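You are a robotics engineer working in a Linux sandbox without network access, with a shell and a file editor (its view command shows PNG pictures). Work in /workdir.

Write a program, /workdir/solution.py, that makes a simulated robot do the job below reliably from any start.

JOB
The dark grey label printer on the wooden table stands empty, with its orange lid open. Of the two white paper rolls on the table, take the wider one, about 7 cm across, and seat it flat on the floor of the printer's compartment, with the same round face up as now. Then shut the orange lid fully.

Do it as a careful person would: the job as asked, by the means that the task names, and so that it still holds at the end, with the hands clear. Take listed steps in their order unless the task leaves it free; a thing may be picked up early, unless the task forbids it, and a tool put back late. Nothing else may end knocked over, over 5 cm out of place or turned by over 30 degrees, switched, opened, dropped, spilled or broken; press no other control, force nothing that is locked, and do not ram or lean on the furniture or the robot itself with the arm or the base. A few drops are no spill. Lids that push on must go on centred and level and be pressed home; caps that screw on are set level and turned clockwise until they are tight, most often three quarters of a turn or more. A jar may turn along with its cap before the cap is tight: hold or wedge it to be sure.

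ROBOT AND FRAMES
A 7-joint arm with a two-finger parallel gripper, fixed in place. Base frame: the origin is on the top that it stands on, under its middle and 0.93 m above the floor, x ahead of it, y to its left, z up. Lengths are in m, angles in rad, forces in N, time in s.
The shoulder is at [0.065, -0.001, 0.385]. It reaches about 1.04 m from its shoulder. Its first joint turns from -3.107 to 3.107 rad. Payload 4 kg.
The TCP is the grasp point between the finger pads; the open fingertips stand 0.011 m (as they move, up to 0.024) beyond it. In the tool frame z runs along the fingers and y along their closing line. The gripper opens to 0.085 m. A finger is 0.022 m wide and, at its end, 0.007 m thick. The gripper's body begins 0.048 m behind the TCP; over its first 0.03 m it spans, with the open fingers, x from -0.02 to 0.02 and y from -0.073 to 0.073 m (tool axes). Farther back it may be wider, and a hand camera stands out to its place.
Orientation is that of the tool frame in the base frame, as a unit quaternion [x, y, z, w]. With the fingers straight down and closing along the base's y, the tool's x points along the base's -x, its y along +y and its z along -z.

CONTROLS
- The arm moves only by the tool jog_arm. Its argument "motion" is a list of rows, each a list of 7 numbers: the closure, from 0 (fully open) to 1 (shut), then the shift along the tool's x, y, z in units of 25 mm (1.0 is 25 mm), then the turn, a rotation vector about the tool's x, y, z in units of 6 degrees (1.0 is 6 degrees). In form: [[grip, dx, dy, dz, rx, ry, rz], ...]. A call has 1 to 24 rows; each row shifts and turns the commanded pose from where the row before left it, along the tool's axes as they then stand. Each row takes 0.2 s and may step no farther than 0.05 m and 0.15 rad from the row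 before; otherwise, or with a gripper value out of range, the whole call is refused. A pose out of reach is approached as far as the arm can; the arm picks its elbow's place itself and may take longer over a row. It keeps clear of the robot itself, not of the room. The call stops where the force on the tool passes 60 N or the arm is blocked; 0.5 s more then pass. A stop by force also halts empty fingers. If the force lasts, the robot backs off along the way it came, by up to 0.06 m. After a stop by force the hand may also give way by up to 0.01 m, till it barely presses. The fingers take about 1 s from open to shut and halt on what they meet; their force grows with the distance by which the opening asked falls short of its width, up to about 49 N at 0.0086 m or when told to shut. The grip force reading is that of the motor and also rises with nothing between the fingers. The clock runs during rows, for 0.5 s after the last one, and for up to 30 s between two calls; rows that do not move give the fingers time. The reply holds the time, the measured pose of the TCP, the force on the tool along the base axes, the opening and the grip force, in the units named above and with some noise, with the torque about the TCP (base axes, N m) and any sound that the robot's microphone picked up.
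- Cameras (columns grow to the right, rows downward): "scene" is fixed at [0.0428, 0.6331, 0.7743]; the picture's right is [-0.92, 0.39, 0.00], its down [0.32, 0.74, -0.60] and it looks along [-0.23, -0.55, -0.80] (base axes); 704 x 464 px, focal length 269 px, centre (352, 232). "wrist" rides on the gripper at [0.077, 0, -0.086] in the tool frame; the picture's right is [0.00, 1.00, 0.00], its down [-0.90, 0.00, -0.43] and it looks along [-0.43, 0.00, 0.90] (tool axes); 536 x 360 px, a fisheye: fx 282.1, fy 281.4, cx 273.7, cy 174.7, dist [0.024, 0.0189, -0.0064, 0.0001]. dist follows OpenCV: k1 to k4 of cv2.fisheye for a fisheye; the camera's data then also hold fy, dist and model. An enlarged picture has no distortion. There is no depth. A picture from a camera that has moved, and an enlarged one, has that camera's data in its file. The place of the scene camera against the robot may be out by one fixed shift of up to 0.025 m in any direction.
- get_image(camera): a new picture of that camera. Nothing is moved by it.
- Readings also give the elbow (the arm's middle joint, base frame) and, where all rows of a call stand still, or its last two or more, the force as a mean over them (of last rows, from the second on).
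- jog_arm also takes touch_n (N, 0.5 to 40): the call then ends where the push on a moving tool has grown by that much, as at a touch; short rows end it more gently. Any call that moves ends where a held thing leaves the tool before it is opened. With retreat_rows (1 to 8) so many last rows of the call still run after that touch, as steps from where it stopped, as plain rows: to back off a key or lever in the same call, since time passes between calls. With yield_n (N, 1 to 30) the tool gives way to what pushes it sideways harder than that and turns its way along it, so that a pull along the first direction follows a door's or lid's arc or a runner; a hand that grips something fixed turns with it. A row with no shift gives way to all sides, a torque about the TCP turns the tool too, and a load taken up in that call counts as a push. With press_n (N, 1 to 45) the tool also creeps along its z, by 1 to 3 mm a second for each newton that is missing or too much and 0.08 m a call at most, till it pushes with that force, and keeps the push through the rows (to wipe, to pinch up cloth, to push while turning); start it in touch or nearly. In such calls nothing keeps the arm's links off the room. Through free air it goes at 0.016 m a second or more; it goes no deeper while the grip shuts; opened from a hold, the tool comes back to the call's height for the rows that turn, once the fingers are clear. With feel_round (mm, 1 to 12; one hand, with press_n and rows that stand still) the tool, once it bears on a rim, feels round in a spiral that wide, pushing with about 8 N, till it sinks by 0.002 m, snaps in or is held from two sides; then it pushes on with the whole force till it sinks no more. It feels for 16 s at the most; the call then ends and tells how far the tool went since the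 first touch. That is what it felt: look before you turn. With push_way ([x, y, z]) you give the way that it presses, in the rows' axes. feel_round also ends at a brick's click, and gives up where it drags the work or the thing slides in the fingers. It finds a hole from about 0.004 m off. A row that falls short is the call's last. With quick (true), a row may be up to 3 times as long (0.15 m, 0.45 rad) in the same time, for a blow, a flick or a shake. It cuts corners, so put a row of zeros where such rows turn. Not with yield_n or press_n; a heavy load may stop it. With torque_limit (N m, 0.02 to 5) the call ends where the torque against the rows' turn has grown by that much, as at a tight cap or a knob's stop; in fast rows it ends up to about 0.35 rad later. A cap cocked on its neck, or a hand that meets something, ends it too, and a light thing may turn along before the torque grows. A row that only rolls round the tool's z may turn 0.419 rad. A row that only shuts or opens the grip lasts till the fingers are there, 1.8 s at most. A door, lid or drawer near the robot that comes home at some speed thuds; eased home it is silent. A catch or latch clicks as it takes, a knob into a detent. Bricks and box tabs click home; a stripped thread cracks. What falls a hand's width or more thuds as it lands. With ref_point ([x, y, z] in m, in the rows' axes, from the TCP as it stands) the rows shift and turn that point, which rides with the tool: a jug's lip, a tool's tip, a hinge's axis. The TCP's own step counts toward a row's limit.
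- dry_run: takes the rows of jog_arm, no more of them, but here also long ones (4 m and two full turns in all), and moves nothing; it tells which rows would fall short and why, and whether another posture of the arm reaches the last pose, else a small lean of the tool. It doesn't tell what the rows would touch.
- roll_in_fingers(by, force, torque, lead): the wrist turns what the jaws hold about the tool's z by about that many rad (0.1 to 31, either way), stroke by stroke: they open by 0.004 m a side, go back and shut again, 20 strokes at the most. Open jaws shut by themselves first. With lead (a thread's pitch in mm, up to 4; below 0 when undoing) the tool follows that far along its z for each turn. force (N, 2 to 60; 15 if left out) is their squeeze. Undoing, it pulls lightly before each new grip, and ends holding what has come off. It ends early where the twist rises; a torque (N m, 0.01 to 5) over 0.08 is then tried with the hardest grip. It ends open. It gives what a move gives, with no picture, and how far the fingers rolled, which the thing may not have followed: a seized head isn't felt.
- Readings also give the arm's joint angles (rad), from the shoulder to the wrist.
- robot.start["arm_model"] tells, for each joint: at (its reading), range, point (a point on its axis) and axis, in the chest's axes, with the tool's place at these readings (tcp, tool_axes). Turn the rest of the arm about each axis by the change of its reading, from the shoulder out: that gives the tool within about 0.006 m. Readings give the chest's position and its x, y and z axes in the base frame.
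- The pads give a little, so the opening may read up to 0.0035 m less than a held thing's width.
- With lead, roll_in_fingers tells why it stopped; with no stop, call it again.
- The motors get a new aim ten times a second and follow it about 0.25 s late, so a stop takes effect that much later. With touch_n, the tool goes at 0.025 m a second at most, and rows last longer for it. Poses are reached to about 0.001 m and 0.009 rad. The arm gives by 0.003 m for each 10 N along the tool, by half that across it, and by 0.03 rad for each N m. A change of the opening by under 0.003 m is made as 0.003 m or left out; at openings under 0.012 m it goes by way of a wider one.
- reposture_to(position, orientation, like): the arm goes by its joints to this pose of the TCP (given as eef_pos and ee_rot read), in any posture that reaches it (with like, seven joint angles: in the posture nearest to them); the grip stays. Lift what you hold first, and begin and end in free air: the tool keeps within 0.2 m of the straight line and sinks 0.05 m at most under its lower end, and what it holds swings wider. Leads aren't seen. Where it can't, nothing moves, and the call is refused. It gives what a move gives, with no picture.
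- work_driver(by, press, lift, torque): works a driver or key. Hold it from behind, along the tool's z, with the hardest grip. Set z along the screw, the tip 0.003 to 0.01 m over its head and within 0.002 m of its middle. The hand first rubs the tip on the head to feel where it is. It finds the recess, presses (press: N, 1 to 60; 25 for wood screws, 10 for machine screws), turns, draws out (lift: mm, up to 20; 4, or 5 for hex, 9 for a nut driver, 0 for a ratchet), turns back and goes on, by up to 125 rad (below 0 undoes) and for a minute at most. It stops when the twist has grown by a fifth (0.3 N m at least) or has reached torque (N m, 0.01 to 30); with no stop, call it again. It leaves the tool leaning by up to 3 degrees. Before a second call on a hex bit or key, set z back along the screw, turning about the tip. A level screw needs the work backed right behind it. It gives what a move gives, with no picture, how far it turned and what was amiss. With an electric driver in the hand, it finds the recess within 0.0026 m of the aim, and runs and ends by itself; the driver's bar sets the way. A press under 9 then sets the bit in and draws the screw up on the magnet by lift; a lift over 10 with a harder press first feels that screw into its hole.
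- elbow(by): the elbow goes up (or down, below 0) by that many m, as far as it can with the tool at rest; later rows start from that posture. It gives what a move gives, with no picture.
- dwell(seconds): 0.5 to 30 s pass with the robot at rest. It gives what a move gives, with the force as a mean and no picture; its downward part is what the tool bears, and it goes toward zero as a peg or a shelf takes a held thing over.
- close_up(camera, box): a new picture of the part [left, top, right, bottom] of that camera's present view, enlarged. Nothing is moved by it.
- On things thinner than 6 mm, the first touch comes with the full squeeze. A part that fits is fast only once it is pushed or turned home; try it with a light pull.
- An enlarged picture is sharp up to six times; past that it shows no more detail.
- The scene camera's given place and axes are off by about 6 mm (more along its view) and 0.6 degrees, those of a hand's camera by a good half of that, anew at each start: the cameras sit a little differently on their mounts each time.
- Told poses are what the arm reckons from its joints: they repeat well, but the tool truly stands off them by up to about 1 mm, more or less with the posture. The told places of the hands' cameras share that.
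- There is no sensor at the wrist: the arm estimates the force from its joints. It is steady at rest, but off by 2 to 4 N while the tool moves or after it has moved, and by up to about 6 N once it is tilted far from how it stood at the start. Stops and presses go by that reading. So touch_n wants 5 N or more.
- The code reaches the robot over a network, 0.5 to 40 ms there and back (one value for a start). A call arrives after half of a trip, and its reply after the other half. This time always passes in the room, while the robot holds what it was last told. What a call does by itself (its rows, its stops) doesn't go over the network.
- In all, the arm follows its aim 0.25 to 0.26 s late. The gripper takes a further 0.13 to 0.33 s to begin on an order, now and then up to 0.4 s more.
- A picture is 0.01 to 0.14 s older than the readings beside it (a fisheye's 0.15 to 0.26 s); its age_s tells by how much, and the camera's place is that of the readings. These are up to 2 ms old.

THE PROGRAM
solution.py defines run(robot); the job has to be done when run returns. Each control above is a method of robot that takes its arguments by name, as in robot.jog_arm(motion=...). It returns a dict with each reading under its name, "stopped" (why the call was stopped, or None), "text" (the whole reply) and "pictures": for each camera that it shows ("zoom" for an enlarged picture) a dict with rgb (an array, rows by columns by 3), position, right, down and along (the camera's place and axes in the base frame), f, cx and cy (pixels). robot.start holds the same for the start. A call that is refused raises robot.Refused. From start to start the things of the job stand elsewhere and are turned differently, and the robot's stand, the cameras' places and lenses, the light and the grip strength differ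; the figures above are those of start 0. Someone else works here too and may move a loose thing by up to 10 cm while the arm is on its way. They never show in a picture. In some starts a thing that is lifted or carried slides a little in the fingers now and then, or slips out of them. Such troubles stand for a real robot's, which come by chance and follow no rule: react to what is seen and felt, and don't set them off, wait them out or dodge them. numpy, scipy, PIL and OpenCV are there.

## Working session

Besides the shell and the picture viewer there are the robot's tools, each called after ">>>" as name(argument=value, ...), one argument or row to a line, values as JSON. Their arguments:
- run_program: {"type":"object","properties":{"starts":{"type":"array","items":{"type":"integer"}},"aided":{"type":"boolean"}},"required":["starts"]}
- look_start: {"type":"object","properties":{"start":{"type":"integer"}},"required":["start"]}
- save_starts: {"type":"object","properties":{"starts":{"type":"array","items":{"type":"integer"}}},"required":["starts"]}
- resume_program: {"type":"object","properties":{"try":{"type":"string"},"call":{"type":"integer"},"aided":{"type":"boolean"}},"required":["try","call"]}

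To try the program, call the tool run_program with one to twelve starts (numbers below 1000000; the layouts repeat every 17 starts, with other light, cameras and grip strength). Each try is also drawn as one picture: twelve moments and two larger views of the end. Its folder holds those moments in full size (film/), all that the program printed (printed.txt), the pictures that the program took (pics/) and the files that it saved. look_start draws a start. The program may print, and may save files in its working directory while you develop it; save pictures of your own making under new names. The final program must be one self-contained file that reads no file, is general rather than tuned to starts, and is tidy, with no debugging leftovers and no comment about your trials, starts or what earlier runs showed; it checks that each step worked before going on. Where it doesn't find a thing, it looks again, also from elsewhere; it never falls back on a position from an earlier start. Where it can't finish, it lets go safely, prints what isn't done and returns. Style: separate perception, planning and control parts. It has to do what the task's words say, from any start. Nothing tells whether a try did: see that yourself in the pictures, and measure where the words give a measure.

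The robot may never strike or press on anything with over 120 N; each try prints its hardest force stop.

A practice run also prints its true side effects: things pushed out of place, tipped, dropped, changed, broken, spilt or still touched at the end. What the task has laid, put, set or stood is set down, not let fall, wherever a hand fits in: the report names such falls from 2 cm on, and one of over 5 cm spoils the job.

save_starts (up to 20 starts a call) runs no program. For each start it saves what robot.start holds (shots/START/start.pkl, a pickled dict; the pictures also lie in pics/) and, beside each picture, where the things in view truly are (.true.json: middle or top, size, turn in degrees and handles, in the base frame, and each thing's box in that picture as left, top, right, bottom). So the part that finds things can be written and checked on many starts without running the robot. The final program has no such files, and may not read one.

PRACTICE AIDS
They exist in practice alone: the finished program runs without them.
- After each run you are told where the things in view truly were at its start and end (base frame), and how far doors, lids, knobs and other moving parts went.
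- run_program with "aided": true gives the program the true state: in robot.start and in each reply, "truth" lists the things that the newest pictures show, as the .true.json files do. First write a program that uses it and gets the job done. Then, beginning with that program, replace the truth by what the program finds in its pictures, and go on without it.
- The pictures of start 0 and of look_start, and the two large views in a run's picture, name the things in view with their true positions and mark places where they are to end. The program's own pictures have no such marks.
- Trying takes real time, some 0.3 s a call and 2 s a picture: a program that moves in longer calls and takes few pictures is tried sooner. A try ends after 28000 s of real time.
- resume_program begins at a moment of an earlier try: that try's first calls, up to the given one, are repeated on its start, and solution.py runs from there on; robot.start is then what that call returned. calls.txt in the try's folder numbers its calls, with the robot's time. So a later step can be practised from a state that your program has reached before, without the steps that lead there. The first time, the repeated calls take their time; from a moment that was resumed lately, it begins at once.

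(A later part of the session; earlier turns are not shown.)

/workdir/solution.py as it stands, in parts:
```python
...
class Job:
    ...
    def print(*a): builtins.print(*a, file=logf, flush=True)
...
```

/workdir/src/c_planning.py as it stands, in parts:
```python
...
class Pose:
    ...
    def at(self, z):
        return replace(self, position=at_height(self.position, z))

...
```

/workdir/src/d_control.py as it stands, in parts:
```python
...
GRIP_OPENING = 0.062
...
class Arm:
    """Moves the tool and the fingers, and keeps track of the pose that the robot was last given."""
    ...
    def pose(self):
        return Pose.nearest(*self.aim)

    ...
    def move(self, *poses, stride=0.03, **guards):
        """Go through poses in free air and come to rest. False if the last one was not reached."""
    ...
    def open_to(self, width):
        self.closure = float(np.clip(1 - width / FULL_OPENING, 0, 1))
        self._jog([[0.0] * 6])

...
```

>>> run_program(
  starts=[410,407,107,122,418,409,414,10,408,12,413,112],
)

```text
start 410: the program ran to its end; ended at 109 s after 72 calls; force stops 0; side effects: none; picture: runs/014_start410/film.png
truly, at the start (base frame, m): label roll middle [0.441, 0.389, 0.026], turned -151.0 degrees; label printer roll well top [0.325, 0.24, 0.05], turned -135.0 degrees; label printer lid middle [0.368, 0.198, 0.182], turned to 79.8 degrees (shut 0.0, open 100.0); label printer print button middle [0.246, 0.263, 0.121], slid to -0.0 (shut 0.0, open 0.003); glass beaker middle [0.566, 0.127, 0.036], turned -145.0 degrees; till roll middle [0.544, 0.304, 0.02], turned -135.0 degrees; glass beaker middle [0.636, 0.212, 0.03], turned -135.0 degrees; glass beaker middle [0.495, 0.043, 0.036], turned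 -125.0 degrees; label printer middle [0.29, 0.276, 0.058], turned -135.0 degrees; blotter strip middle [0.757, 0.155, 0.071], turned -138.0 degrees; blotter strip middle [0.772, 0.169, 0.071], turned -132.0 degrees; blotter strip middle [0.766, 0.161, 0.067], turned -135.0 degrees; balance power switch middle [0.683, 0.073, 0.037], turned to -10.0 degrees (shut -10.0, open 10.0)
truly, at the end (base frame, m): label roll middle [0.324, 0.243, 0.076], turned -146.0 degrees; label printer lid middle [0.327, 0.239, 0.122], turned to -0.0 degrees (shut 0.0, open 100.0); label printer print button middle [0.246, 0.263, 0.121], slid to -0.0 (shut 0.0, open 0.003); label printer middle [0.29, 0.276, 0.058], turned -135.0 degrees; label printer cord middle [0.319, 0.141, 0.015]; label printer plug middle [0.339, 0.057, 0.022], turned -134.0 degrees; till roll middle [0.544, 0.304, 0.02], turned -135.0 degrees; glass beaker middle [0.495, 0.043, 0.036], turned -125.0 degrees; glass beaker middle [0.566, 0.127, 0.036], turned -145.0 degrees; mixing beaker middle [0.389, -0.049, 0.048], turned -135.0 degrees
truly, parts that move: label printer lid turns from 0 (shut) to 100 (open) degrees: 79.8 at the start, -0 to 79.8 on the way, -0 at the end; label printer print button slides from 0 (shut) to 3 (open) mm: -0 at the start, -0 to -0 on the way, -0 at the end; balance power switch turns from -10 (shut) to 10 (open) degrees: -10 at the start, -10 to -10 on the way, -10 at the end; balance tare button slides from 0 (shut) to 3 (open) mm: -0 at the start, -0 to -0 on the way, -0 at the end; refractometer power switch turns from -10 (shut) to 10 (open) degrees: -10 at the start, -10 to -10 on the way, -10 at the end; refractometer read button slides from 0 (shut) to 3 (open) mm: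 -0 at the start, -0 to -0 on the way, -0 at the end; stirrer heat dial turns from 0 (shut) to 180 (open) degrees: 0 at the start, 0 to 0 on the way, 0 at the end
Done: the roll is seated and the lid is shut.
cali=(T,[-1,2,1,-2,-1,0]);loca=[0.441,0.39];noroll(z0.16,1);grip=([0.523,0.446],135,12);SLIP[0.01,-0.2,0.19];carr=F;noroll(z0.38,1);is_s=F;loca=[0.491,0.419];grip=([0.491,0.418],135,12);carr=T;0.0987;lowe=T;is_s=T;0.1738;pres=('click',13.0,0.1686);0.1688;

start 407: the program ran to its end; ended at 90 s after 54 calls; force stops 0; side effects: none; picture: runs/014_start407/film.png
truly, at the start (base frame, m): label roll middle [0.354, 0.418, 0.026], turned 43.0 degrees; label printer roll well top [0.325, 0.24, 0.05], turned -135.0 degrees; label printer lid middle [0.368, 0.198, 0.182], turned to 79.8 degrees (shut 0.0, open 100.0); mixing beaker middle [0.389, -0.049, 0.048], turned -135.0 degrees; glass beaker middle [0.495, 0.043, 0.036], turned -125.0 degrees; label printer plug middle [0.339, 0.057, 0.022], turned -134.0 degrees; balance tare button middle [0.607, -0.004, 0.038], slid to -0.0 (shut 0.0, open 0.003); refractometer power switch middle [0.548, -0.121, 0.041], turned to -10.0 degrees (shut -10.0, open 10.0); label printer print button middle [0.246, 0.263, 0.121], slid to -0.0 (shut 0.0, open 0.003); glass beaker middle [0.566, 0.127, 0.036], turned -145.0 degrees; refractometer read button middle [0.52, -0.15, 0.042], slid to -0.0 (shut 0.0, open 0.003); label printer cord middle [0.319, 0.141, 0.015]; stirrer heat dial middle [0.294, -0.152, 0.038], turned to 0.0 degrees (shut 0.0, open 180.0)
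truly, at the end (base frame, m): label roll middle [0.325, 0.242, 0.076], turned 114.0 degrees; label printer lid middle [0.327, 0.239, 0.122], turned to -0.0 degrees (shut 0.0, open 100.0); label printer print button middle [0.246, 0.263, 0.121], slid to -0.0 (shut 0.0, open 0.003); label printer middle [0.29, 0.276, 0.058], turned -135.0 degrees; label printer cord middle [0.319, 0.141, 0.015]; label printer plug middle [0.339, 0.057, 0.022], turned -134.0 degrees; till roll middle [0.544, 0.304, 0.02], turned -135.0 degrees; glass beaker middle [0.495, 0.043, 0.036], turned -125.0 degrees; glass beaker middle [0.566, 0.127, 0.036], turned -145.0 degrees; mixing beaker middle [0.389, -0.049, 0.048], turned -135.0 degrees
truly, parts that move: label printer lid turns from 0 (shut) to 100 (open) degrees: 79.8 at the start, -0 to 79.8 on the way, -0 at the end; balance tare button slides from 0 (shut) to 3 (open) mm: -0 at the start, -0 to -0 on the way, -0 at the end; refractometer power switch turns from -10 (shut) to 10 (open) degrees: -10 at the start, -10 to -10 on the way, -10 at the end; label printer print button slides from 0 (shut) to 3 (open) mm: -0 at the start, -0 to -0 on the way, -0 at the end; refractometer read button slides from 0 (shut) to 3 (open) mm: -0 at the start, -0 to -0 on the way, -0 at the end; stirrer heat dial turns from 0 (shut) to 180 (open) degrees: 0 at the start, 0 to 0 on the way, 0 at the end; balance power switch turns from -10 (shut) to 10 (open) degrees: -10 at the start, -10 to -10 on the way, -10 at the end
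Done: the roll is seated and the lid is shut.
cali=(T,[-2,-1,2,3,-1,0]);loca=[0.356,0.417];noroll(z0.16,1);grip=([0.415,0.338],65,12);carr=T;0.0995;lowe=T;is_s=T;0.1737;pres=('click',9.8,0.1689);0.1689;

start 107: the program ran to its end; ended at 105 s after 64 calls; force stops 0; side effects: none; picture: runs/014_start107/film.png
truly, at the start (base frame, m): label roll middle [0.618, 0.542, 0.026], turned 107.0 degrees; label printer roll well top [0.325, 0.24, 0.05], turned -135.0 degrees; label printer lid middle [0.368, 0.198, 0.182], turned to 79.8 degrees (shut 0.0, open 100.0); label printer print button middle [0.246, 0.263, 0.121], slid to -0.0 (shut 0.0, open 0.003); label printer middle [0.29, 0.276, 0.058], turned -135.0 degrees; label printer plug middle [0.339, 0.057, 0.022], turned -134.0 degrees; glass beaker middle [0.566, 0.127, 0.036], turned -145.0 degrees; label printer cord middle [0.319, 0.141, 0.015]; glass beaker middle [0.495, 0.043, 0.036], turned -125.0 degrees; till roll middle [0.544, 0.304, 0.02], turned -135.0 degrees; mixing beaker middle [0.389, -0.049, 0.048], turned -135.0 degrees; glass beaker middle [0.636, 0.212, 0.03], turned -135.0 degrees; balance tare button middle [0.607, -0.004, 0.038], slid to -0.0 (shut 0.0, open 0.003); balance power switch middle [0.683, 0.073, 0.037], turned to -10.0 degrees (shut -10.0, open 10.0)
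truly, at the end (base frame, m): label printer lid middle [0.327, 0.239, 0.122], turned to -0.0 degrees (shut 0.0, open 100.0); label printer print button middle [0.246, 0.263, 0.121], slid to -0.0 (shut 0.0, open 0.003); label printer middle [0.29, 0.276, 0.058], turned -135.0 degrees; label printer cord middle [0.319, 0.141, 0.015]; label printer plug middle [0.339, 0.057, 0.022], turned -134.0 degrees; till roll middle [0.544, 0.304, 0.02], turned -135.0 degrees; glass beaker middle [0.495, 0.043, 0.036], turned -125.0 degrees; glass beaker middle [0.566, 0.127, 0.036], turned -145.0 degrees; mixing beaker middle [0.389, -0.049, 0.048], turned -135.0 degrees
truly, parts that move: label printer lid turns from 0 (shut) to 100 (open) degrees: 79.8 at the start, -0 to 79.8 on the way, -0 at the end; label printer print button slides from 0 (shut) to 3 (open) mm: -0 at the start, -0 to -0 on the way, -0 at the end; balance tare button slides from 0 (shut) to 3 (open) mm: -0 at the start, -0 to -0 on the way, -0 at the end; balance power switch turns from -10 (shut) to 10 (open) degrees: -10 at the start, -10 to -10 on the way, -10 at the end; stirrer heat dial turns from 0 (shut) to 180 (open) degrees: 0 at the start, 0 to 0 on the way, 0 at the end; refractometer power switch turns from -10 (shut) to 10 (open) degrees: -10 at the start, -10 to -10 on the way, -10 at the end; refractometer read button slides from 0 (shut) to 3 (open) mm: -0 at the start, -0 to -0 on the way, -0 at the end
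Done: the roll is seated and the lid is shut.
cali=(T,[0,-3,9,-5,1,0]);noroll(z0.37,0);loca=[0.617,0.542];grip=([0.617,0.542],75,-20);0.0493;draw=[0.574,0.502];loca=[0.573,0.502];grip=([0.573,0.502],165,12);carr=T;0.0985;lowe=T;is_s=T;0.1742;pres=('click',14.9,0.1691);0.1689;

start 122: the program ran to its end; ended at 77 s after 49 calls; force stops 0; side effects: none; picture: runs/014_start122/film.png
truly, at the start (base frame, m): label roll middle [0.418, 0.415, 0.026], turned 147.0 degrees; label printer roll well top [0.29, 0.205, 0.05], turned -135.0 degrees; label printer lid middle [0.332, 0.163, 0.182], turned to 79.8 degrees (shut 0.0, open 100.0); label printer print button middle [0.211, 0.228, 0.121], slid to -0.0 (shut 0.0, open 0.003)
truly, at the end (base frame, m): label printer lid middle [0.292, 0.203, 0.122], turned to -0.0 degrees (shut 0.0, open 100.0); label printer print button middle [0.211, 0.228, 0.121], slid to -0.0 (shut 0.0, open 0.003); label printer middle [0.255, 0.24, 0.058], turned -135.0 degrees; label printer cord middle [0.284, 0.106, 0.015]; label printer plug middle [0.303, 0.022, 0.022], turned -134.0 degrees; till roll middle [0.509, 0.269, 0.02], turned -135.0 degrees; glass beaker middle [0.46, 0.007, 0.036], turned -125.0 degrees; glass beaker middle [0.53, 0.092, 0.036], turned -145.0 degrees; mixing beaker middle [0.354, -0.085, 0.048], turned -135.0 degrees
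truly, parts that move: label printer lid turns from 0 (shut) to 100 (open) degrees: 79.8 at the start, -0 to 79.8 on the way, -0 at the end; label printer print button slides from 0 (shut) to 3 (open) mm: -0 at the start, -0 to -0 on the way, -0 at the end; balance power switch turns from -10 (shut) to 10 (open) degrees: -10 at the start, -10 to -10 on the way, -10 at the end; balance tare button slides from 0 (shut) to 3 (open) mm: -0 at the start, -0 to -0 on the way, -0 at the end; stirrer heat dial turns from 0 (shut) to 180 (open) degrees: 0 at the start, 0 to 0 on the way, 0 at the end; refractometer power switch turns from -10 (shut) to 10 (open) degrees: -10 at the start, -10 to -10 on the way, -10 at the end
Done: the roll is seated and the lid is shut.
cali=(T,[-1,1,-3,2,5,2]);loca=[0.418,0.415];grip=([0.417,0.416],135,12);carr=T;0.0988;lowe=T;is_s=T;0.1741;pres=('click',15.8,0.1686);0.1688;

start 418: the program ran to its end; ended at 94 s after 57 calls; force stops 0; side effects: none; picture: runs/014_start418/film.png
truly, at the start (base frame, m): label roll middle [0.431, 0.448, 0.026], turned -88.0 degrees; label printer roll well top [0.325, 0.24, 0.05], turned -135.0 degrees; label printer lid middle [0.368, 0.198, 0.182], turned to 79.8 degrees (shut 0.0, open 100.0); mixing beaker middle [0.389, -0.049, 0.048], turned -135.0 degrees; glass beaker middle [0.495, 0.042, 0.036], turned -125.0 degrees; refractometer power switch middle [0.548, -0.121, 0.041], turned to -10.0 degrees (shut -10.0, open 10.0); balance tare button middle [0.607, -0.004, 0.038], slid to -0.0 (shut 0.0, open 0.003); refractometer read button middle [0.52, -0.15, 0.042], slid to -0.0 (shut 0.0, open 0.003); label printer plug middle [0.339, 0.057, 0.022], turned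 -134.0 degrees; glass beaker middle [0.566, 0.127, 0.036], turned -145.0 degrees
truly, at the end (base frame, m): label printer lid middle [0.327, 0.239, 0.122], turned to -0.0 degrees (shut 0.0, open 100.0); label printer print button middle [0.246, 0.263, 0.121], slid to -0.0 (shut 0.0, open 0.003); label printer middle [0.29, 0.276, 0.058], turned -135.0 degrees; label printer cord middle [0.319, 0.141, 0.015]; label printer plug middle [0.339, 0.057, 0.022], turned -134.0 degrees; till roll middle [0.544, 0.304, 0.02], turned -135.0 degrees; glass beaker middle [0.495, 0.042, 0.036], turned -125.0 degrees; glass beaker middle [0.566, 0.127, 0.036], turned -145.0 degrees; mixing beaker middle [0.389, -0.049, 0.048], turned -135.0 degrees
truly, parts that move: label printer lid turns from 0 (shut) to 100 (open) degrees: 79.8 at the start, -0 to 79.8 on the way, -0 at the end; refractometer power switch turns from -10 (shut) to 10 (open) degrees: -10 at the start, -10 to -10 on the way, -10 at the end; balance tare button slides from 0 (shut) to 3 (open) mm: -0 at the start, -0 to -0 on the way, -0 at the end; refractometer read button slides from 0 (shut) to 3 (open) mm: -0 at the start, -0 to -0 on the way, -0 at the end; refractometer lid turns from 0 (shut) to 105 (open) degrees: 105 at the start, 105 to 105 on the way, 105 at the end; stirrer heat dial turns from 0 (shut) to 180 (open) degrees: 0 at the start, 0 to 0 on the way, 0 at the end; label printer print button slides from 0 (shut) to 3 (open) mm: -0 at the start, -0 to -0 on the way, -0 at the end; balance power switch turns from -10 (shut) to 10 (open) degrees: -10 at the start, -10 to -10 on the way, -10 at the end
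Done: the roll is seated and the lid is shut.
cali=(T,[0,-3,-6,1,-1,0]);loca=[0.434,0.449];grip=([0.375,0.454],135,12);carr=T;0.0988;lowe=T;is_s=T;0.1745;pres=('click',12.2,0.1695);0.1694;

start 409: the program ran to its end; ended at 94 s after 51 calls; force stops 0; side effects: none; picture: runs/014_start409/film.png
truly, at the start (base frame, m): label roll middle [0.471, 0.424, 0.026], turned 82.0 degrees; label printer roll well top [0.29, 0.205, 0.05], turned -135.0 degrees; label printer lid middle [0.332, 0.163, 0.182], turned to 79.8 degrees (shut 0.0, open 100.0); glass beaker middle [0.46, 0.007, 0.036], turned -125.0 degrees; mixing beaker middle [0.354, -0.085, 0.048], turned -135.0 degrees
truly, at the end (base frame, m): label roll middle [0.288, 0.206, 0.076], turned 82.0 degrees; label printer lid middle [0.292, 0.203, 0.122], turned to -0.0 degrees (shut 0.0, open 100.0); label printer print button middle [0.211, 0.228, 0.121], slid to -0.0 (shut 0.0, open 0.003); label printer middle [0.255, 0.24, 0.058], turned -135.0 degrees; label printer cord middle [0.284, 0.105, 0.015]; label printer plug middle [0.303, 0.022, 0.022], turned -134.0 degrees; till roll middle [0.509, 0.269, 0.02], turned -135.0 degrees; glass beaker middle [0.46, 0.007, 0.036], turned -125.0 degrees; glass beaker middle [0.53, 0.092, 0.036], turned -145.0 degrees; mixing beaker middle [0.354, -0.085, 0.048], turned -135.0 degrees; spray flacon middle [0.198, -0.099, 0.037], turned -135.0 degrees
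truly, parts that move: label printer lid turns from 0 (shut) to 100 (open) degrees: 79.8 at the start, -0 to 79.8 on the way, -0 at the end; balance tare button slides from 0 (shut) to 3 (open) mm: -0 at the start, -0 to -0 on the way, -0 at the end; refractometer power switch turns from -10 (shut) to 10 (open) degrees: -10 at the start, -10 to -10 on the way, -10 at the end; balance power switch turns from -10 (shut) to 10 (open) degrees: -10 at the start, -10 to -10 on the way, -10 at the end; refractometer read button slides from 0 (shut) to 3 (open) mm: -0 at the start, -0 to -0 on the way, -0 at the end; refractometer lid turns from 0 (shut) to 105 (open) degrees: 105 at the start, 105 to 105 on the way, 105 at the end; stirrer heat dial turns from 0 (shut) to 180 (open) degrees: 0 at the start, 0 to 0 on the way, 0 at the end; label printer print button slides from 0 (shut) to 3 (open) mm: -0 at the start, -0 to -0 on the way, -0 at the end
Done: the roll is seated and the lid is shut.
cali=(T,[0,2,-1,-1,-2,-1]);loca=[0.47,0.425];grip=([0.471,0.423],135,12);carr=T;0.0986;lowe=T;is_s=T;0.1743;pres=('click',14.9,0.1688);0.1688;

start 414: the program ran to its end; ended at 77 s after 49 calls; force stops 0; side effects: none; picture: runs/014_start414/film.png
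truly, at the start (base frame, m): label roll middle [0.42, 0.529, 0.026], turned -134.0 degrees; label printer roll well top [0.325, 0.24, 0.05], turned -135.0 degrees; label printer lid middle [0.368, 0.198, 0.182], turned to 79.8 degrees (shut 0.0, open 100.0); label printer print button middle [0.246, 0.263, 0.121], slid to -0.0 (shut 0.0, open 0.003)
truly, at the end (base frame, m): label roll middle [0.323, 0.242, 0.076], turned -134.0 degrees; label printer lid middle [0.327, 0.239, 0.122], turned to -0.0 degrees (shut 0.0, open 100.0); label printer print button middle [0.246, 0.263, 0.121], slid to -0.0 (shut 0.0, open 0.003); label printer middle [0.29, 0.276, 0.058], turned -135.0 degrees; label printer cord middle [0.319, 0.141, 0.015]; label printer plug middle [0.339, 0.057, 0.022], turned -134.0 degrees; till roll middle [0.544, 0.304, 0.02], turned -135.0 degrees; glass beaker middle [0.495, 0.043, 0.036], turned -125.0 degrees; glass beaker middle [0.566, 0.127, 0.036], turned -145.0 degrees; mixing beaker middle [0.389, -0.049, 0.048], turned -135.0 degrees
truly, parts that move: label printer lid turns from 0 (shut) to 100 (open) degrees: 79.8 at the start, 0 to 79.8 on the way, -0 at the end; label printer print button slides from 0 (shut) to 3 (open) mm: -0 at the start, -0 to -0 on the way, -0 at the end; stirrer heat dial turns from 0 (shut) to 180 (open) degrees: 0 at the start, 0 to 0 on the way, 0 at the end; balance power switch turns from -10 (shut) to 10 (open) degrees: -10 at the start, -10 to -10 on the way, -10 at the end; balance tare button slides from 0 (shut) to 3 (open) mm: -0 at the start, -0 to -0 on the way, -0 at the end; refractometer power switch turns from -10 (shut) to 10 (open) degrees: -10 at the start, -10 to -10 on the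 way, -10 at the end
Done: the roll is seated and the lid is shut.
cali=(T,[3,0,-1,1,6,2]);loca=[0.418,0.526];grip=([0.419,0.528],135,12);carr=T;0.1010;lowe=T;is_s=T;0.1735;pres=('click',14.4,0.1679);0.1681;

start 10: the program ran to its end; ended at 76 s after 47 calls; force stops 0; side effects: none; picture: runs/014_start10/film.png
truly, at the start (base frame, m): label roll middle [0.431, 0.448, 0.026], turned -88.0 degrees; label printer roll well top [0.325, 0.24, 0.05], turned -135.0 degrees; label printer lid middle [0.368, 0.198, 0.182], turned to 79.8 degrees (shut 0.0, open 100.0); label printer print button middle [0.246, 0.263, 0.121], slid to -0.0 (shut 0.0, open 0.003); till roll middle [0.544, 0.304, 0.02], turned -135.0 degrees; label printer middle [0.29, 0.276, 0.058], turned -135.0 degrees; glass beaker middle [0.566, 0.127, 0.036], turned -145.0 degrees; glass beaker middle [0.636, 0.212, 0.03], turned -135.0 degrees
truly, at the end (base frame, m): label printer lid middle [0.327, 0.239, 0.122], turned to -0.0 degrees (shut 0.0, open 100.0); label printer print button middle [0.246, 0.263, 0.121], slid to -0.0 (shut 0.0, open 0.003); label printer middle [0.29, 0.276, 0.058], turned -135.0 degrees; label printer cord middle [0.319, 0.141, 0.015]; label printer plug middle [0.339, 0.057, 0.022], turned -134.0 degrees; till roll middle [0.544, 0.304, 0.02], turned -135.0 degrees; glass beaker middle [0.495, 0.043, 0.036], turned -125.0 degrees; glass beaker middle [0.566, 0.127, 0.036], turned -145.0 degrees; mixing beaker middle [0.389, -0.049, 0.048], turned -135.0 degrees
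truly, parts that move: label printer lid turns from 0 (shut) to 100 (open) degrees: 79.8 at the start, -0 to 79.8 on the way, -0 at the end; label printer print button slides from 0 (shut) to 3 (open) mm: -0 at the start, -0 to -0 on the way, -0 at the end; stirrer heat dial turns from 0 (shut) to 180 (open) degrees: 0 at the start, 0 to 0 on the way, 0 at the end; balance power switch turns from -10 (shut) to 10 (open) degrees: -10 at the start, -10 to -10 on the way, -10 at the end; balance tare button slides from 0 (shut) to 3 (open) mm: -0 at the start, -0 to -0 on the way, -0 at the end; refractometer power switch turns from -10 (shut) to 10 (open) degrees: -10 at the start, -10 to -10 on the way, -10 at the end
Done: the roll is seated and the lid is shut.
cali=(T,[0,0,0,1,1,0]);loca=[0.432,0.448];grip=([0.432,0.449],135,12);carr=T;0.0994;lowe=T;is_s=T;0.1745;pres=('click',10.1,0.1696);0.1692;

start 408: the program ran to its end; ended at 83 s after 55 calls; force stops 0; side effects: none; picture: runs/014_start408/film.png
truly, at the start (base frame, m): label roll middle [0.354, 0.464, 0.026], turned 103.0 degrees; label printer roll well top [0.361, 0.276, 0.05], turned -135.0 degrees; label printer lid middle [0.403, 0.233, 0.182], turned to 79.8 degrees (shut 0.0, open 100.0); label printer print button middle [0.281, 0.298, 0.121], slid to -0.0 (shut 0.0, open 0.003); label printer middle [0.325, 0.311, 0.058], turned -135.0 degrees
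truly, at the end (base frame, m): label roll middle [0.358, 0.278, 0.076], turned 101.0 degrees; label printer lid middle [0.362, 0.274, 0.122], turned to -0.0 degrees (shut 0.0, open 100.0); label printer print button middle [0.281, 0.298, 0.121], slid to -0.0 (shut 0.0, open 0.003); label printer middle [0.325, 0.311, 0.058], turned -135.0 degrees; label printer cord middle [0.354, 0.176, 0.015]; label printer plug middle [0.374, 0.092, 0.022], turned -134.0 degrees; till roll middle [0.58, 0.339, 0.02], turned -135.0 degrees; glass beaker middle [0.53, 0.078, 0.036], turned -125.0 degrees; glass beaker middle [0.601, 0.163, 0.036], turned -145.0 degrees; mixing beaker middle [0.424, -0.014, 0.048], turned -135.0 degrees
truly, parts that move: label printer lid turns from 0 (shut) to 100 (open) degrees: 79.8 at the start, -0 to 79.8 on the way, -0 at the end; label printer print button slides from 0 (shut) to 3 (open) mm: -0 at the start, -0 to -0 on the way, -0 at the end; balance power switch turns from -10 (shut) to 10 (open) degrees: -10 at the start, -10 to -10 on the way, -10 at the end; stirrer heat dial turns from 0 (shut) to 180 (open) degrees: 0 at the start, 0 to 0 on the way, 0 at the end; balance tare button slides from 0 (shut) to 3 (open) mm: -0 at the start, -0 to -0 on the way, -0 at the end; refractometer power switch turns from -10 (shut) to 10 (open) degrees: -10 at the start, -10 to -10 on the way, -10 at the end
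Done: the roll is seated and the lid is shut.
cali=(T,[-2,-2,6,3,2,1]);loca=[0.354,0.465];noroll(z0.15,1);noroll(z0.15,0);loca=[0.45,0.439];grip=([0.45,0.439],135,12);carr=T;0.0989;lowe=T;is_s=T;0.1742;pres=('click',14.1,0.1692);0.1689;

start 12: the program ran to its end; ended at 104 s after 70 calls; force stops 0; side effects: none; picture: runs/014_start12/film.png
truly, at the start (base frame, m): label roll middle [0.475, 0.43, 0.026], turned 136.0 degrees; label printer roll well top [0.29, 0.205, 0.05], turned -135.0 degrees; label printer lid middle [0.332, 0.163, 0.182], turned to 79.8 degrees (shut 0.0, open 100.0); glass beaker middle [0.46, 0.007, 0.036], turned -125.0 degrees; glass beaker middle [0.53, 0.092, 0.036], turned -145.0 degrees; balance tare button middle [0.571, -0.039, 0.038], slid to -0.0 (shut 0.0, open 0.003); mixing beaker middle [0.354, -0.085, 0.048], turned -135.0 degrees; label printer plug middle [0.303, 0.022, 0.022], turned -134.0 degrees; balance power switch middle [0.647, 0.037, 0.037], turned to -10.0 degrees (shut -10.0, open 10.0); label printer print button middle [0.211, 0.228, 0.121], slid to -0.0 (shut 0.0, open 0.003); refractometer power switch middle [0.513, -0.157, 0.041], turned to -10.0 degrees (shut -10.0, open 10.0); glass beaker middle [0.601, 0.177, 0.03], turned -135.0 degrees; label printer cord middle [0.284, 0.106, 0.015]; refractometer read button middle [0.485, -0.185, 0.042], slid to -0.0 (shut 0.0, open 0.003); blotter strip middle [0.722, 0.119, 0.071], turned -138.0 degrees; label printer middle [0.255, 0.24, 0.058], turned -135.0 degrees
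truly, at the end (base frame, m): label printer lid middle [0.292, 0.203, 0.122], turned to -0.0 degrees (shut 0.0, open 100.0); label printer print button middle [0.211, 0.228, 0.121], slid to -0.0 (shut 0.0, open 0.003); label printer middle [0.255, 0.24, 0.058], turned -135.0 degrees; label printer cord middle [0.284, 0.106, 0.015]; label printer plug middle [0.303, 0.022, 0.022], turned -134.0 degrees; till roll middle [0.509, 0.269, 0.02], turned -135.0 degrees; glass beaker middle [0.46, 0.007, 0.036], turned -125.0 degrees; glass beaker middle [0.53, 0.092, 0.036], turned -145.0 degrees; mixing beaker middle [0.354, -0.085, 0.048], turned -135.0 degrees
truly, parts that move: label printer lid turns from 0 (shut) to 100 (open) degrees: 79.8 at the start, -0 to 79.8 on the way, -0 at the end; balance tare button slides from 0 (shut) to 3 (open) mm: -0 at the start, -0 to -0 on the way, -0 at the end; balance power switch turns from -10 (shut) to 10 (open) degrees: -10 at the start, -10 to -10 on the way, -10 at the end; label printer print button slides from 0 (shut) to 3 (open) mm: -0 at the start, -0 to -0 on the way, -0 at the end; refractometer power switch turns from -10 (shut) to 10 (open) degrees: -10 at the start, -10 to -10 on the way, -10 at the end; refractometer read button slides from 0 (shut) to 3 (open) mm: -0 at the start, -0 to -0 on the way, -0 at the end; stirrer heat dial turns from 0 (shut) to 180 (open) degrees: 0 at the start, 0 to 0 on the way, 0 at the end
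Done: the roll is seated and the lid is shut.
cali=(T,[2,1,2,1,5,2]);loca=[0.472,0.431];grip=([0.393,0.433],135,12);SLIP[0.01,-0.1,0.19];carr=F;noroll(z0.38,1);is_s=F;loca=[0.384,0.324];grip=([0.385,0.323],85,12);carr=T;0.0985;lowe=T;is_s=T;0.1740;pres=('click',13.8,0.1688);0.1688;

start 413: the program ran to its end; ended at 312 s after 213 calls; force stops 0; side effects: none; picture: runs/014_start413/film.png
truly, at the start (base frame, m): label roll middle [0.618, 0.542, 0.026], turned 107.0 degrees; label printer roll well top [0.325, 0.24, 0.05], turned -135.0 degrees; label printer lid middle [0.368, 0.198, 0.182], turned to 79.8 degrees (shut 0.0, open 100.0); label printer print button middle [0.246, 0.263, 0.121], slid to -0.0 (shut 0.0, open 0.003); glass beaker middle [0.566, 0.127, 0.036], turned -145.0 degrees
truly, at the end (base frame, m): label printer lid middle [0.327, 0.239, 0.122], turned to -0.0 degrees (shut 0.0, open 100.0); label printer print button middle [0.246, 0.263, 0.121], slid to -0.0 (shut 0.0, open 0.003); label printer middle [0.29, 0.276, 0.058], turned -135.0 degrees; label printer cord middle [0.319, 0.141, 0.015]; label printer plug middle [0.339, 0.057, 0.022], turned -134.0 degrees; till roll middle [0.544, 0.304, 0.02], turned -135.0 degrees; glass beaker middle [0.495, 0.043, 0.036], turned -125.0 degrees; glass beaker middle [0.566, 0.127, 0.036], turned -145.0 degrees; mixing beaker middle [0.389, -0.049, 0.048], turned -135.0 degrees
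truly, parts that move: label printer lid turns from 0 (shut) to 100 (open) degrees: 79.8 at the start, -0 to 79.8 on the way, -0 at the end; label printer print button slides from 0 (shut) to 3 (open) mm: -0 at the start, -0 to -0 on the way, -0 at the end; balance power switch turns from -10 (shut) to 10 (open) degrees: -10 at the start, -10 to -10 on the way, -10 at the end; stirrer heat dial turns from 0 (shut) to 180 (open) degrees: 0 at the start, 0 to 0 on the way, 0 at the end; balance tare button slides from 0 (shut) to 3 (open) mm: -0 at the start, -0 to -0 on the way, -0 at the end; refractometer power switch turns from -10 (shut) to 10 (open) degrees: -10 at the start, -10 to -10 on the way, -10 at the end; refractometer read button slides from 0 (shut) to 3 (open) mm: -0 at the start, -0 to -0 on the way, -0 at the end
Done: the roll is seated and the lid is shut.
cali=(T,[2,-2,1,4,2,1]);noroll(z0.37,0);loca=[0.618,0.542];noroll(z0.20,1);noroll(z0.20,0);noroll(z0.30,0);loca=[0.696,0.481];grip=([0.696,0.48],45,-20);MVFAIL(short,z0.060);0.0597;draw=[0.632,0.432];loca=[0.635,0.435];grip=([0.635,0.435],165,12);SLIP[-0.08,-0.36,0.13];carr=F;noroll(z0.37,1);is_s=F;loca=[0.636,0.436];grip=([0.635,0.435],165,12);SLIP[-0.08,-0.36,0.12];carr=F;noroll(z0.37,1);is_s=F;loca=[0.636,0.436];grip=([0.636,0.437],165,12);SLIP[-0.08,-0.36,0.14];carr=F;noroll(z0.37,1);is_s=F;loca=[0.634,0.438];grip=([0.634,0.439],165,12);SLIP[-0.08,-0.36,0.12];carr=F;noroll(z0.37,1);is_s=F;loca=[0.634,0.439];grip=([0.633,0.44],165,12);SLIP[-0.08,-0.36,0.17];carr=F;noroll(z0.37,1);is_s=F;loca=[0.635,0.439];grip=([0.635,0.439],165,12);SLIP[-0.08,-0.36,0.18];carr=F;noroll(z0.37,1);is_s=F;loca=[0.635,0.44];grip=([0.635,0.44],165,12);SLIP[0.02,-0.13,0.19];carr=F;noroll(z0.37,1);is_s=F;loca=[0.418,0.368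];grip=([0.417,0.368],85,12);SLIP[0.03,-0.16,0.13];carr=F;noroll(z0.37,1);is_s=F;loca=[0.415,0.36];grip=([0.416,0.361],75,12);SLIP[0.02,-0.15,0.12];carr=F;noroll(z0.37,1);is_s=F;loca=[0.414,0.361];grip=([0.414,0.361],75,12);SLIP[0.02,-0.15,0.14];carr=F;noroll(z0.37,1);is_s=F;loca=[0.414,0.359];grip=([0.413,0.359],75,12);carr=T;0.0987;lowe=T;is_s=T;0.1738;pres=('click',9.5,0.1688);0.1687;

start 112: the program ran to its end; ended at 98 s after 68 calls; force stops 0; side effects: none; picture: runs/014_start112/film.png
truly, at the start (base frame, m): label roll middle [0.431, 0.448, 0.026], turned -88.0 degrees; label printer roll well top [0.325, 0.24, 0.05], turned -135.0 degrees; label printer lid middle [0.368, 0.198, 0.182], turned to 79.8 degrees (shut 0.0, open 100.0); label printer print button middle [0.246, 0.263, 0.121], slid to -0.0 (shut 0.0, open 0.003); label printer middle [0.29, 0.276, 0.058], turned -135.0 degrees
truly, at the end (base frame, m): label roll middle [0.323, 0.242, 0.076], turned -62.0 degrees; label printer lid middle [0.327, 0.239, 0.122], turned to -0.0 degrees (shut 0.0, open 100.0); label printer print button middle [0.246, 0.263, 0.121], slid to -0.0 (shut 0.0, open 0.003); label printer middle [0.29, 0.276, 0.058], turned -135.0 degrees; label printer cord middle [0.319, 0.141, 0.015]; label printer plug middle [0.339, 0.057, 0.022], turned -134.0 degrees; till roll middle [0.544, 0.304, 0.02], turned -135.0 degrees; glass beaker middle [0.495, 0.042, 0.036], turned -125.0 degrees; glass beaker middle [0.566, 0.127, 0.036], turned -145.0 degrees; mixing beaker middle [0.389, -0.049, 0.048], turned -135.0 degrees
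truly, parts that move: label printer lid turns from 0 (shut) to 100 (open) degrees: 79.8 at the start, -0 to 79.8 on the way, -0 at the end; label printer print button slides from 0 (shut) to 3 (open) mm: -0 at the start, -0 to -0 on the way, -0 at the end; balance power switch turns from -10 (shut) to 10 (open) degrees: -10 at the start, -10 to -10 on the way, -10 at the end; balance tare button slides from 0 (shut) to 3 (open) mm: -0 at the start, -0 to -0 on the way, -0 at the end; stirrer heat dial turns from 0 (shut) to 180 (open) degrees: 0 at the start, 0 to 0 on the way, 0 at the end; refractometer power switch turns from -10 (shut) to 10 (open) degrees: -10 at the start, -10 to -10 on the way, -10 at the end
Done: the roll is seated and the lid is shut.
cali=(T,[-3,-4,-4,-2,3,1]);loca=[0.429,0.447];grip=([0.357,0.387],75,12);SLIP[0.03,-0.17,0.19];carr=F;noroll(z0.38,1);is_s=F;loca=[0.421,0.375];grip=([0.423,0.375],135,12);carr=T;0.0990;lowe=T;is_s=T;0.1738;pres=('click',11.9,0.1687);0.1690;
```

```bash
cd /workdir && ls runs/014_start413 && grep -n -B3 -A1 "left" runs/014_start413/log.txt | cut -c1-260 | head -90
```

```text
calls.txt
film
film.png
log.txt
pics
printed.txt
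solution.py
52-  roll Roll(middle=array([0.6342, 0.4346, 0.052 ]), scale=np.float64(1.0205226032425585))
53-  jog t 68.2 1 p [0.6349, 0.4348, 0.0483] F [0.0, -0.3, 1.6] w 0.0709 j [0.74, 1.297, 0.061, 0.759, 0.143, 0.974, 2.075] None None
54-grip_roll ([0.635, 0.435], 165, 12)
55:  jog t 69.6 10 p [0.6344, 0.4349, 0.1301] F [-1.4, 0.5, 0.3] w 0.0601 j [0.735, 1.18, 0.044, 0.756, 0.152, 1.094, 2.093] stopped in row 5: the held thing left the tool; the commanded pose is now the measured one None
56:  move failed Pose(position=array([0.6348, 0.4346, 0.19  ]), heading=np.float64(2.877269975293265), lean=np.float64(0.20943951023931953)) stopped in row 5: the held thing left the tool; the commanded pose is now the measured one
57-carry_over_compartment False
--
72-  roll Roll(middle=array([0.635 , 0.4354, 0.052 ]), scale=np.float64(1.0242192111625883))
73-  jog t 89.0 1 p [0.6351, 0.4357, 0.0485] F [-1.1, 0.9, -0.4] w 0.0709 j [0.731, 1.297, 0.033, 0.761, 0.169, 0.97, 2.063] None None
74-grip_roll ([0.635, 0.435], 165, 12)
75:  jog t 90.4 10 p [0.6348, 0.4356, 0.1215] F [1.4, -0.4, -0.2] w 0.0601 j [0.726, 1.196, 0.019, 0.75, 0.176, 1.087, 2.082] stopped in row 5: the held thing left the tool; the commanded pose is now the measured one None
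76:  move failed Pose(position=array([0.635 , 0.4354, 0.19  ]), heading=np.float64(2.876925239818231), lean=np.float64(0.20943951023931953)) stopped in row 5: the held thing left the tool; the commanded pose is now the measured one
77-carry_over_compartment False
--
92-  roll Roll(middle=array([0.636 , 0.4363, 0.052 ]), scale=np.float64(1.0251784949938787))
93-  jog t 109.7 1 p [0.6349, 0.4366, 0.0493] F [1.7, 0.4, 0.6] w 0.0709 j [0.728, 1.302, 0.014, 0.745, 0.197, 0.988, 2.053] None None
94-grip_roll ([0.636, 0.437], 165, 12)
95:  jog t 111.3 10 p [0.6351, 0.4362, 0.1435] F [1.6, 0.2, 0.1] w 0.0597 j [0.721, 1.173, -0.005, 0.73, 0.202, 1.134, 2.077] stopped in row 6: the held thing left the tool; the commanded pose is now the measured one None
96:  move failed Pose(position=array([0.6358, 0.4367, 0.19  ]), heading=np.float64(2.8788984298173603), lean=np.float64(0.20943951023931953)) stopped in row 6: the held thing left the tool; the commanded pose is now the measured one
97-carry_over_compartment False
--
112-  roll Roll(middle=array([0.6342, 0.4389, 0.052 ]), scale=np.float64(1.027471354909933))
113-  jog t 130.6 1 p [0.6335, 0.44, 0.0485] F [0.6, 0.9, -0.1] w 0.0709 j [0.719, 1.306, -0.03, 0.742, 0.246, 0.991, 2.028] None None
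114-grip_roll ([0.634, 0.439], 165, 12)
115:  jog t 132.0 10 p [0.6333, 0.44, 0.1217] F [2.0, -1.8, -1.6] w 0.0617 j [0.723, 1.197, -0.016, 0.747, 0.216, 1.087, 2.061] stopped in row 5: the held thing left the tool; the commanded pose is now the measured one None
116:  move failed Pose(position=array([0.6337, 0.439 , 0.19  ]), heading=np.float64(2.8774918087641135), lean=np.float64(0.20943951023931953)) stopped in row 5: the held thing left the tool; the commanded pose is now the measured one
117-carry_over_compartment False
--
132-  roll Roll(middle=array([0.6331, 0.4398, 0.052 ]), scale=np.float64(1.0186970271266413))
133-  jog t 151.2 1 p [0.6329, 0.4398, 0.0482] F [0.3, 0.3, 0.0] w 0.0709 j [0.717, 1.304, -0.037, 0.749, 0.257, 0.984, 2.021] None None
134-grip_roll ([0.633, 0.44], 165, 12)
135:  jog t 153.2 10 p [0.6318, 0.4393, 0.1708] F [-1.0, -0.2, -1.1] w 0.0617 j [0.719, 1.136, -0.031, 0.723, 0.225, 1.173, 2.072] stopped in row 7: the held thing left the tool; the commanded pose is now the measured one None
136:  move failed Pose(position=array([0.6334, 0.4399, 0.19  ]), heading=np.float64(2.877090194310248), lean=np.float64(0.20943951023931953)) stopped in row 7: the held thing left the tool; the commanded pose is now the measured one
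137-carry_over_compartment False
--
151-  roll Roll(middle=array([0.6351, 0.4393, 0.052 ]), scale=np.float64(1.0249392538985178))
152-  jog t 170.6 1 p [0.6348, 0.4393, 0.0489] F [-0.5, -1.2, -0.5] w 0.0709 j [0.71, 1.307, -0.051, 0.737, 0.267, 0.995, 2.023] None None
153-grip_roll ([0.635, 0.439], 165, 12)
154:  jog t 172.6 10 p [0.6338, 0.4391, 0.1755] F [0.4, 1.1, 0.1] w 0.0624 j [0.712, 1.138, -0.045, 0.703, 0.232, 1.192, 2.075] stopped in row 8: the held thing left the tool; the commanded pose is now the measured one None
155:  move failed Pose(position=array([0.6346, 0.4393, 0.19  ]), heading=np.float64(2.878008555163758), lean=np.float64(0.20943951023931953)) stopped in row 8: the held thing left the tool; the commanded pose is now the measured one
156-carry_over_compartment False
--
171-  jog t 189.9 1 p [0.6351, 0.4403, 0.0485] F [-0.1, -0.2, -1.2] w 0.0709 j [0.709, 1.312, -0.054, 0.726, 0.267, 1.002, 2.021] None None
172-grip_roll ([0.635, 0.44], 165, 12)
173-  jog t 192.4 10 p [0.6354, 0.4404, 0.1904] F [1.7, 0.1, 0.2] w 0.0709 j [0.702, 1.136, -0.084, 0.661, 0.265, 1.241, 2.068] None None
174:  jog t 195.2 20 p [0.4029, 0.3409, 0.1901] F [-0.4, 1.2, 0.7] w 0.0624 j [0.977, 0.672, 0.105, 1.679, 0.19, 0.819, 1.332] stopped in row 12: the held thing left the tool; the commanded pose is now the measured one thud
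175:  move failed Pose(position=array([0.3228, 0.2425, 0.19  ]), heading=np.float64(2.3531229230979602), lean=np.float64(0.20943951023931956)) stopped in row 12: the held thing left the tool; the commanded pose is now the measured one
176-carry_over_compartment False
--
190-  roll Roll(middle=array([0.4174, 0.3675, 0.052 ]), scale=np.float64(1.022338090283482))
191-  jog t 207.9 1 p [0.4178, 0.3686, 0.0485] F [0.0, 0.2, 1.1] w 0.0713 j [0.988, 1.054, 0.215, 1.412, -0.086, 0.857, 0.674] None None
192-grip_roll ([0.417, 0.368], 85, 12)
193:  jog t 209.3 10 p [0.4176, 0.3684, 0.131] F [-0.4, 0.8, 0.6] w 0.0624 j [1.002, 0.909, 0.237, 1.41, -0.073, 1.004, 0.684] stopped in row 5: the held thing left the tool; the commanded pose is now the measured one None
194:  move failed Pose(position=array([0.4175, 0.3679, 0.19  ]), heading=np.float64(1.4812832816753438), lean=np.float64(0.20943951023931953)) stopped in row 5: the held thing left the tool; the commanded pose is now the measured one
195-carry_over_compartment False
--
210-  roll Roll(middle=array([0.4154, 0.3608, 0.052 ]), scale=np.float64(1.0162342965723188))
211-  jog t 224.7 1 p [0.4163, 0.3611, 0.0483] F [1.2, 0.0, 0.3] w 0.0719 j [0.972, 1.056, 0.225, 1.41, -0.129, 0.88, 0.56] None None
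212-grip_roll ([0.416, 0.361], 75, 12)
213:  jog t 226.1 10 p [0.4162, 0.3607, 0.1224] F [2.8, 1.6, 0.1] w 0.0624 j [0.986, 0.925, 0.251, 1.414, -0.117, 1.007, 0.567] stopped in row 5: the held thing left the tool; the commanded pose is now the measured one None
214:  move failed Pose(position=array([0.4164, 0.3609, 0.19  ]), heading=np.float64(1.304885912908038), lean=np.float64(0.20943951023931953)) stopped in row 5: the held thing left the tool; the commanded pose is now the measured one
215-carry_over_compartment False
--
230-  roll Roll(middle=array([0.4144, 0.3612, 0.052 ]), scale=np.float64(1.0129929896796326))
231-  jog t 241.8 1 p [0.4145, 0.3616, 0.048] F [0.4, 1.0, 0.2] w 0.0719 j [0.967, 1.054, 0.215, 1.415, -0.12, 0.874, 0.548] None None
232-grip_roll ([0.414, 0.361], 75, 12)
233:  jog t 243.3 10 p [0.4144, 0.3611, 0.1392] F [1.1, 1.1, 0.1] w 0.0624 j [0.981, 0.895, 0.243, 1.41, -0.103, 1.038, 0.555] stopped in row 6: the held thing left the tool; the commanded pose is now the measured one None
234:  move failed Pose(position=array([0.4143, 0.3609, 0.19  ]), heading=np.float64(1.3050708725494098), lean=np.float64(0.20943951023931953)) stopped in row 6: the held thing left the tool; the commanded pose is now the measured one
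235-carry_over_compartment False
```

View /workdir/runs/014_start413/film.png

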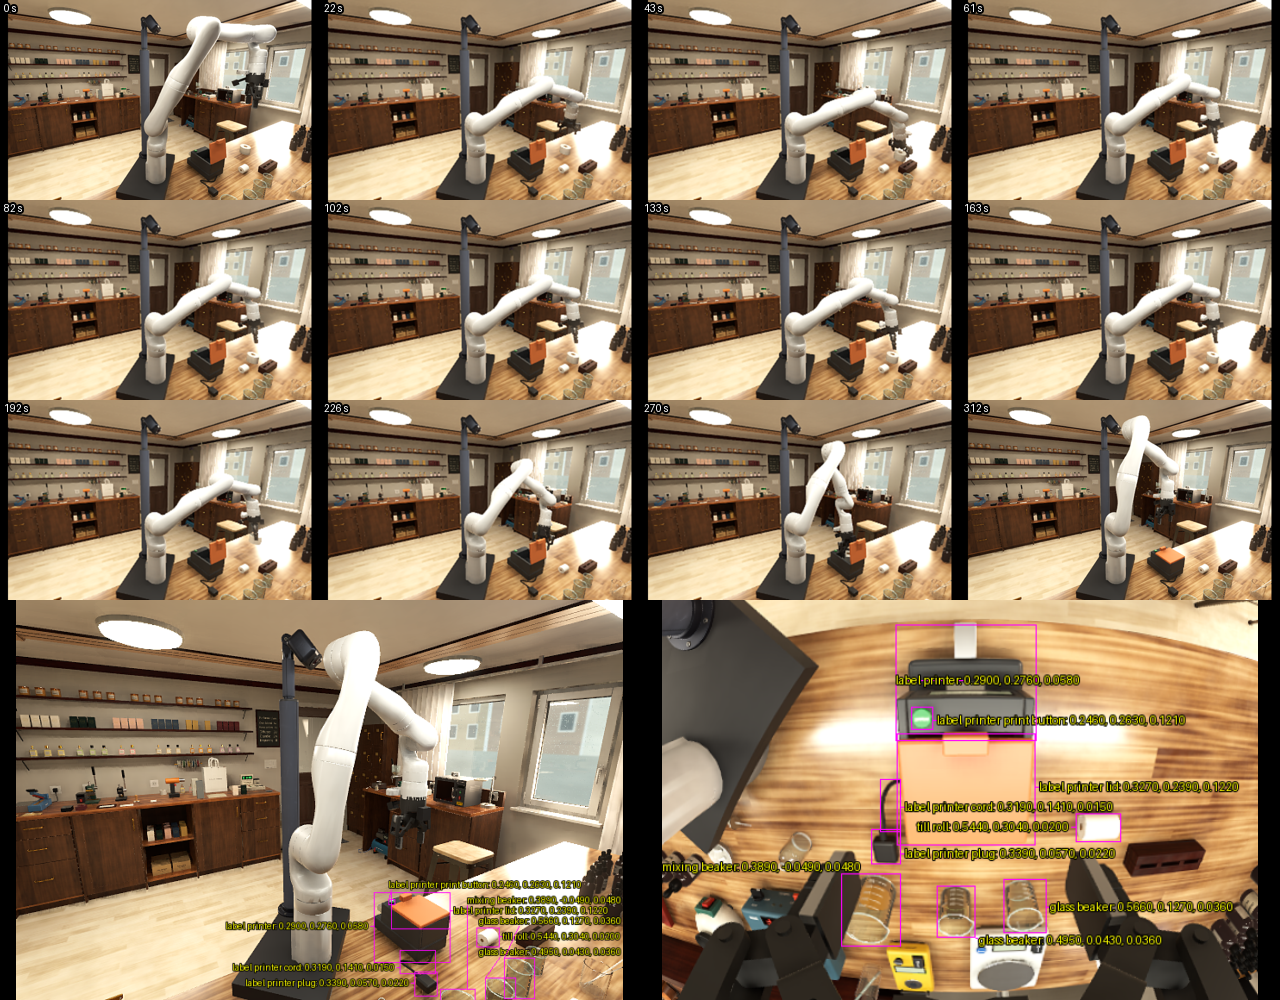

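```bash
cd /workdir && sed -n 1,60p runs/014_start413/calls.txt | cut -c1-200; ls dev; grep -c "held thing left" runs/*/log.txt 2>/dev/null | grep -v ":0" | tr '\n' ' '
```

```text
1 1.2 s jog_arm
2 1.3 s get_image
3 4.9 s reposture_to
4 4.9 s get_image
5 8.1 s jog_arm
6 8.2 s get_image
7 12.3 s jog_arm
8 12.4 s get_image
9 15.0 s jog_arm
10 15.0 s get_image
11 15.1 s get_image
12 17.6 s jog_arm
13 17.6 s get_image
14 22.0 s jog_arm
15 23.1 s jog_arm
16 23.1 s get_image
17 24.7 s jog_arm
18 24.7 s get_image
19 26.7 s jog_arm
20 26.8 s get_image
21 30.8 s jog_arm
22 31.9 s jog_arm
23 31.9 s get_image
24 36.4 s jog_arm
25 36.4 s get_image
26 38.0 s jog_arm
27 39.1 s jog_arm
28 39.1 s get_image
29 40.3 s jog_arm
30 42.9 s jog_arm
31 42.9 s get_image
32 44.4 s jog_arm
33 46.0 s jog_arm
34 50.1 s jog_arm
35 51.2 s jog_arm
36 52.4 s jog_arm
37 53.7 s jog_arm
38 55.9 s jog_arm
39 55.9 s get_image
40 60.9 s jog_arm
41 61.0 s get_image
42 62.5 s jog_arm
43 62.5 s get_image
44 63.7 s jog_arm
45 66.3 s jog_arm
46 66.3 s get_image
47 68.2 s jog_arm
48 69.6 s jog_arm
49 71.0 s jog_arm
50 72.3 s jog_arm
51 76.9 s jog_arm
52 76.9 s get_image
53 77.0 s get_image
54 81.6 s jog_arm
55 81.6 s get_image
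56 83.2 s jog_arm
57 83.2 s get_image
58 84.3 s jog_arm
59 87.0 s jog_arm
60 87.0 s get_image
a.png
aided1.py
aided2.py
aided3.py
b.png
data.py
explore1.py
io_.py
lib.py
light.py
m_scene0.png
m_scene1.png
m_scene2.png
m_wrist0.png
m_wrist1.png
m_wrist2.png
mont.py
mounts.pkl
t_bundle.py
t_dbg.py
t_dbg2.py
t_lay.py
t_ncc.py
t_ncc2.py
t_plan.py
t_printer.py
t_roll.py
t_roll2.py
tail.py
runs/011_start300/log.txt:2 runs/011_start301/log.txt:2 runs/011_start302/log.txt:4 runs/011_start305/log.txt:4 runs/011_start309/log.txt:10 runs/014_start112/log.txt:2 runs/014_start12/log.txt:2 runs/014_start410/log.txt:2 runs/014_start413/log.txt:20 
```

```bash
cd /workdir && cat src/a_head.py src/b_perception.py src/c_planning.py src/d_control.py > solution.py && cat >> solution.py <<'E'


def run(robot):
    np.set_printoptions(precision=4, suppress=True, linewidth=200)
    arm = Arm(robot)
    def where():
        r = robot.get_image(camera="wrist")
        t = [x for x in r["truth"] if "label roll" in str(x.get("name"))]
        return t[0] if t else None
    print(where())
    arm.open_to(GRIP_OPENING)
    print('grip', arm.state['gripper_width'], arm.state['gripper_force'])
    for z in (0.055, 0.065, 0.08, 0.095, 0.11, 0.13, 0.15, 0.17, 0.19):
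        arm.move(arm.pose.at(z), stride=0.01)
        t = where()
        print(arm.state['clock'], arm.height, arm.state['gripper_width'], arm.state['gripper_force'], arm.state['stopped'], t and np.array(t['middle']) - arm.state['eef_pos'])
        if not arm.holding: break
E
```

```text
(no output)
```

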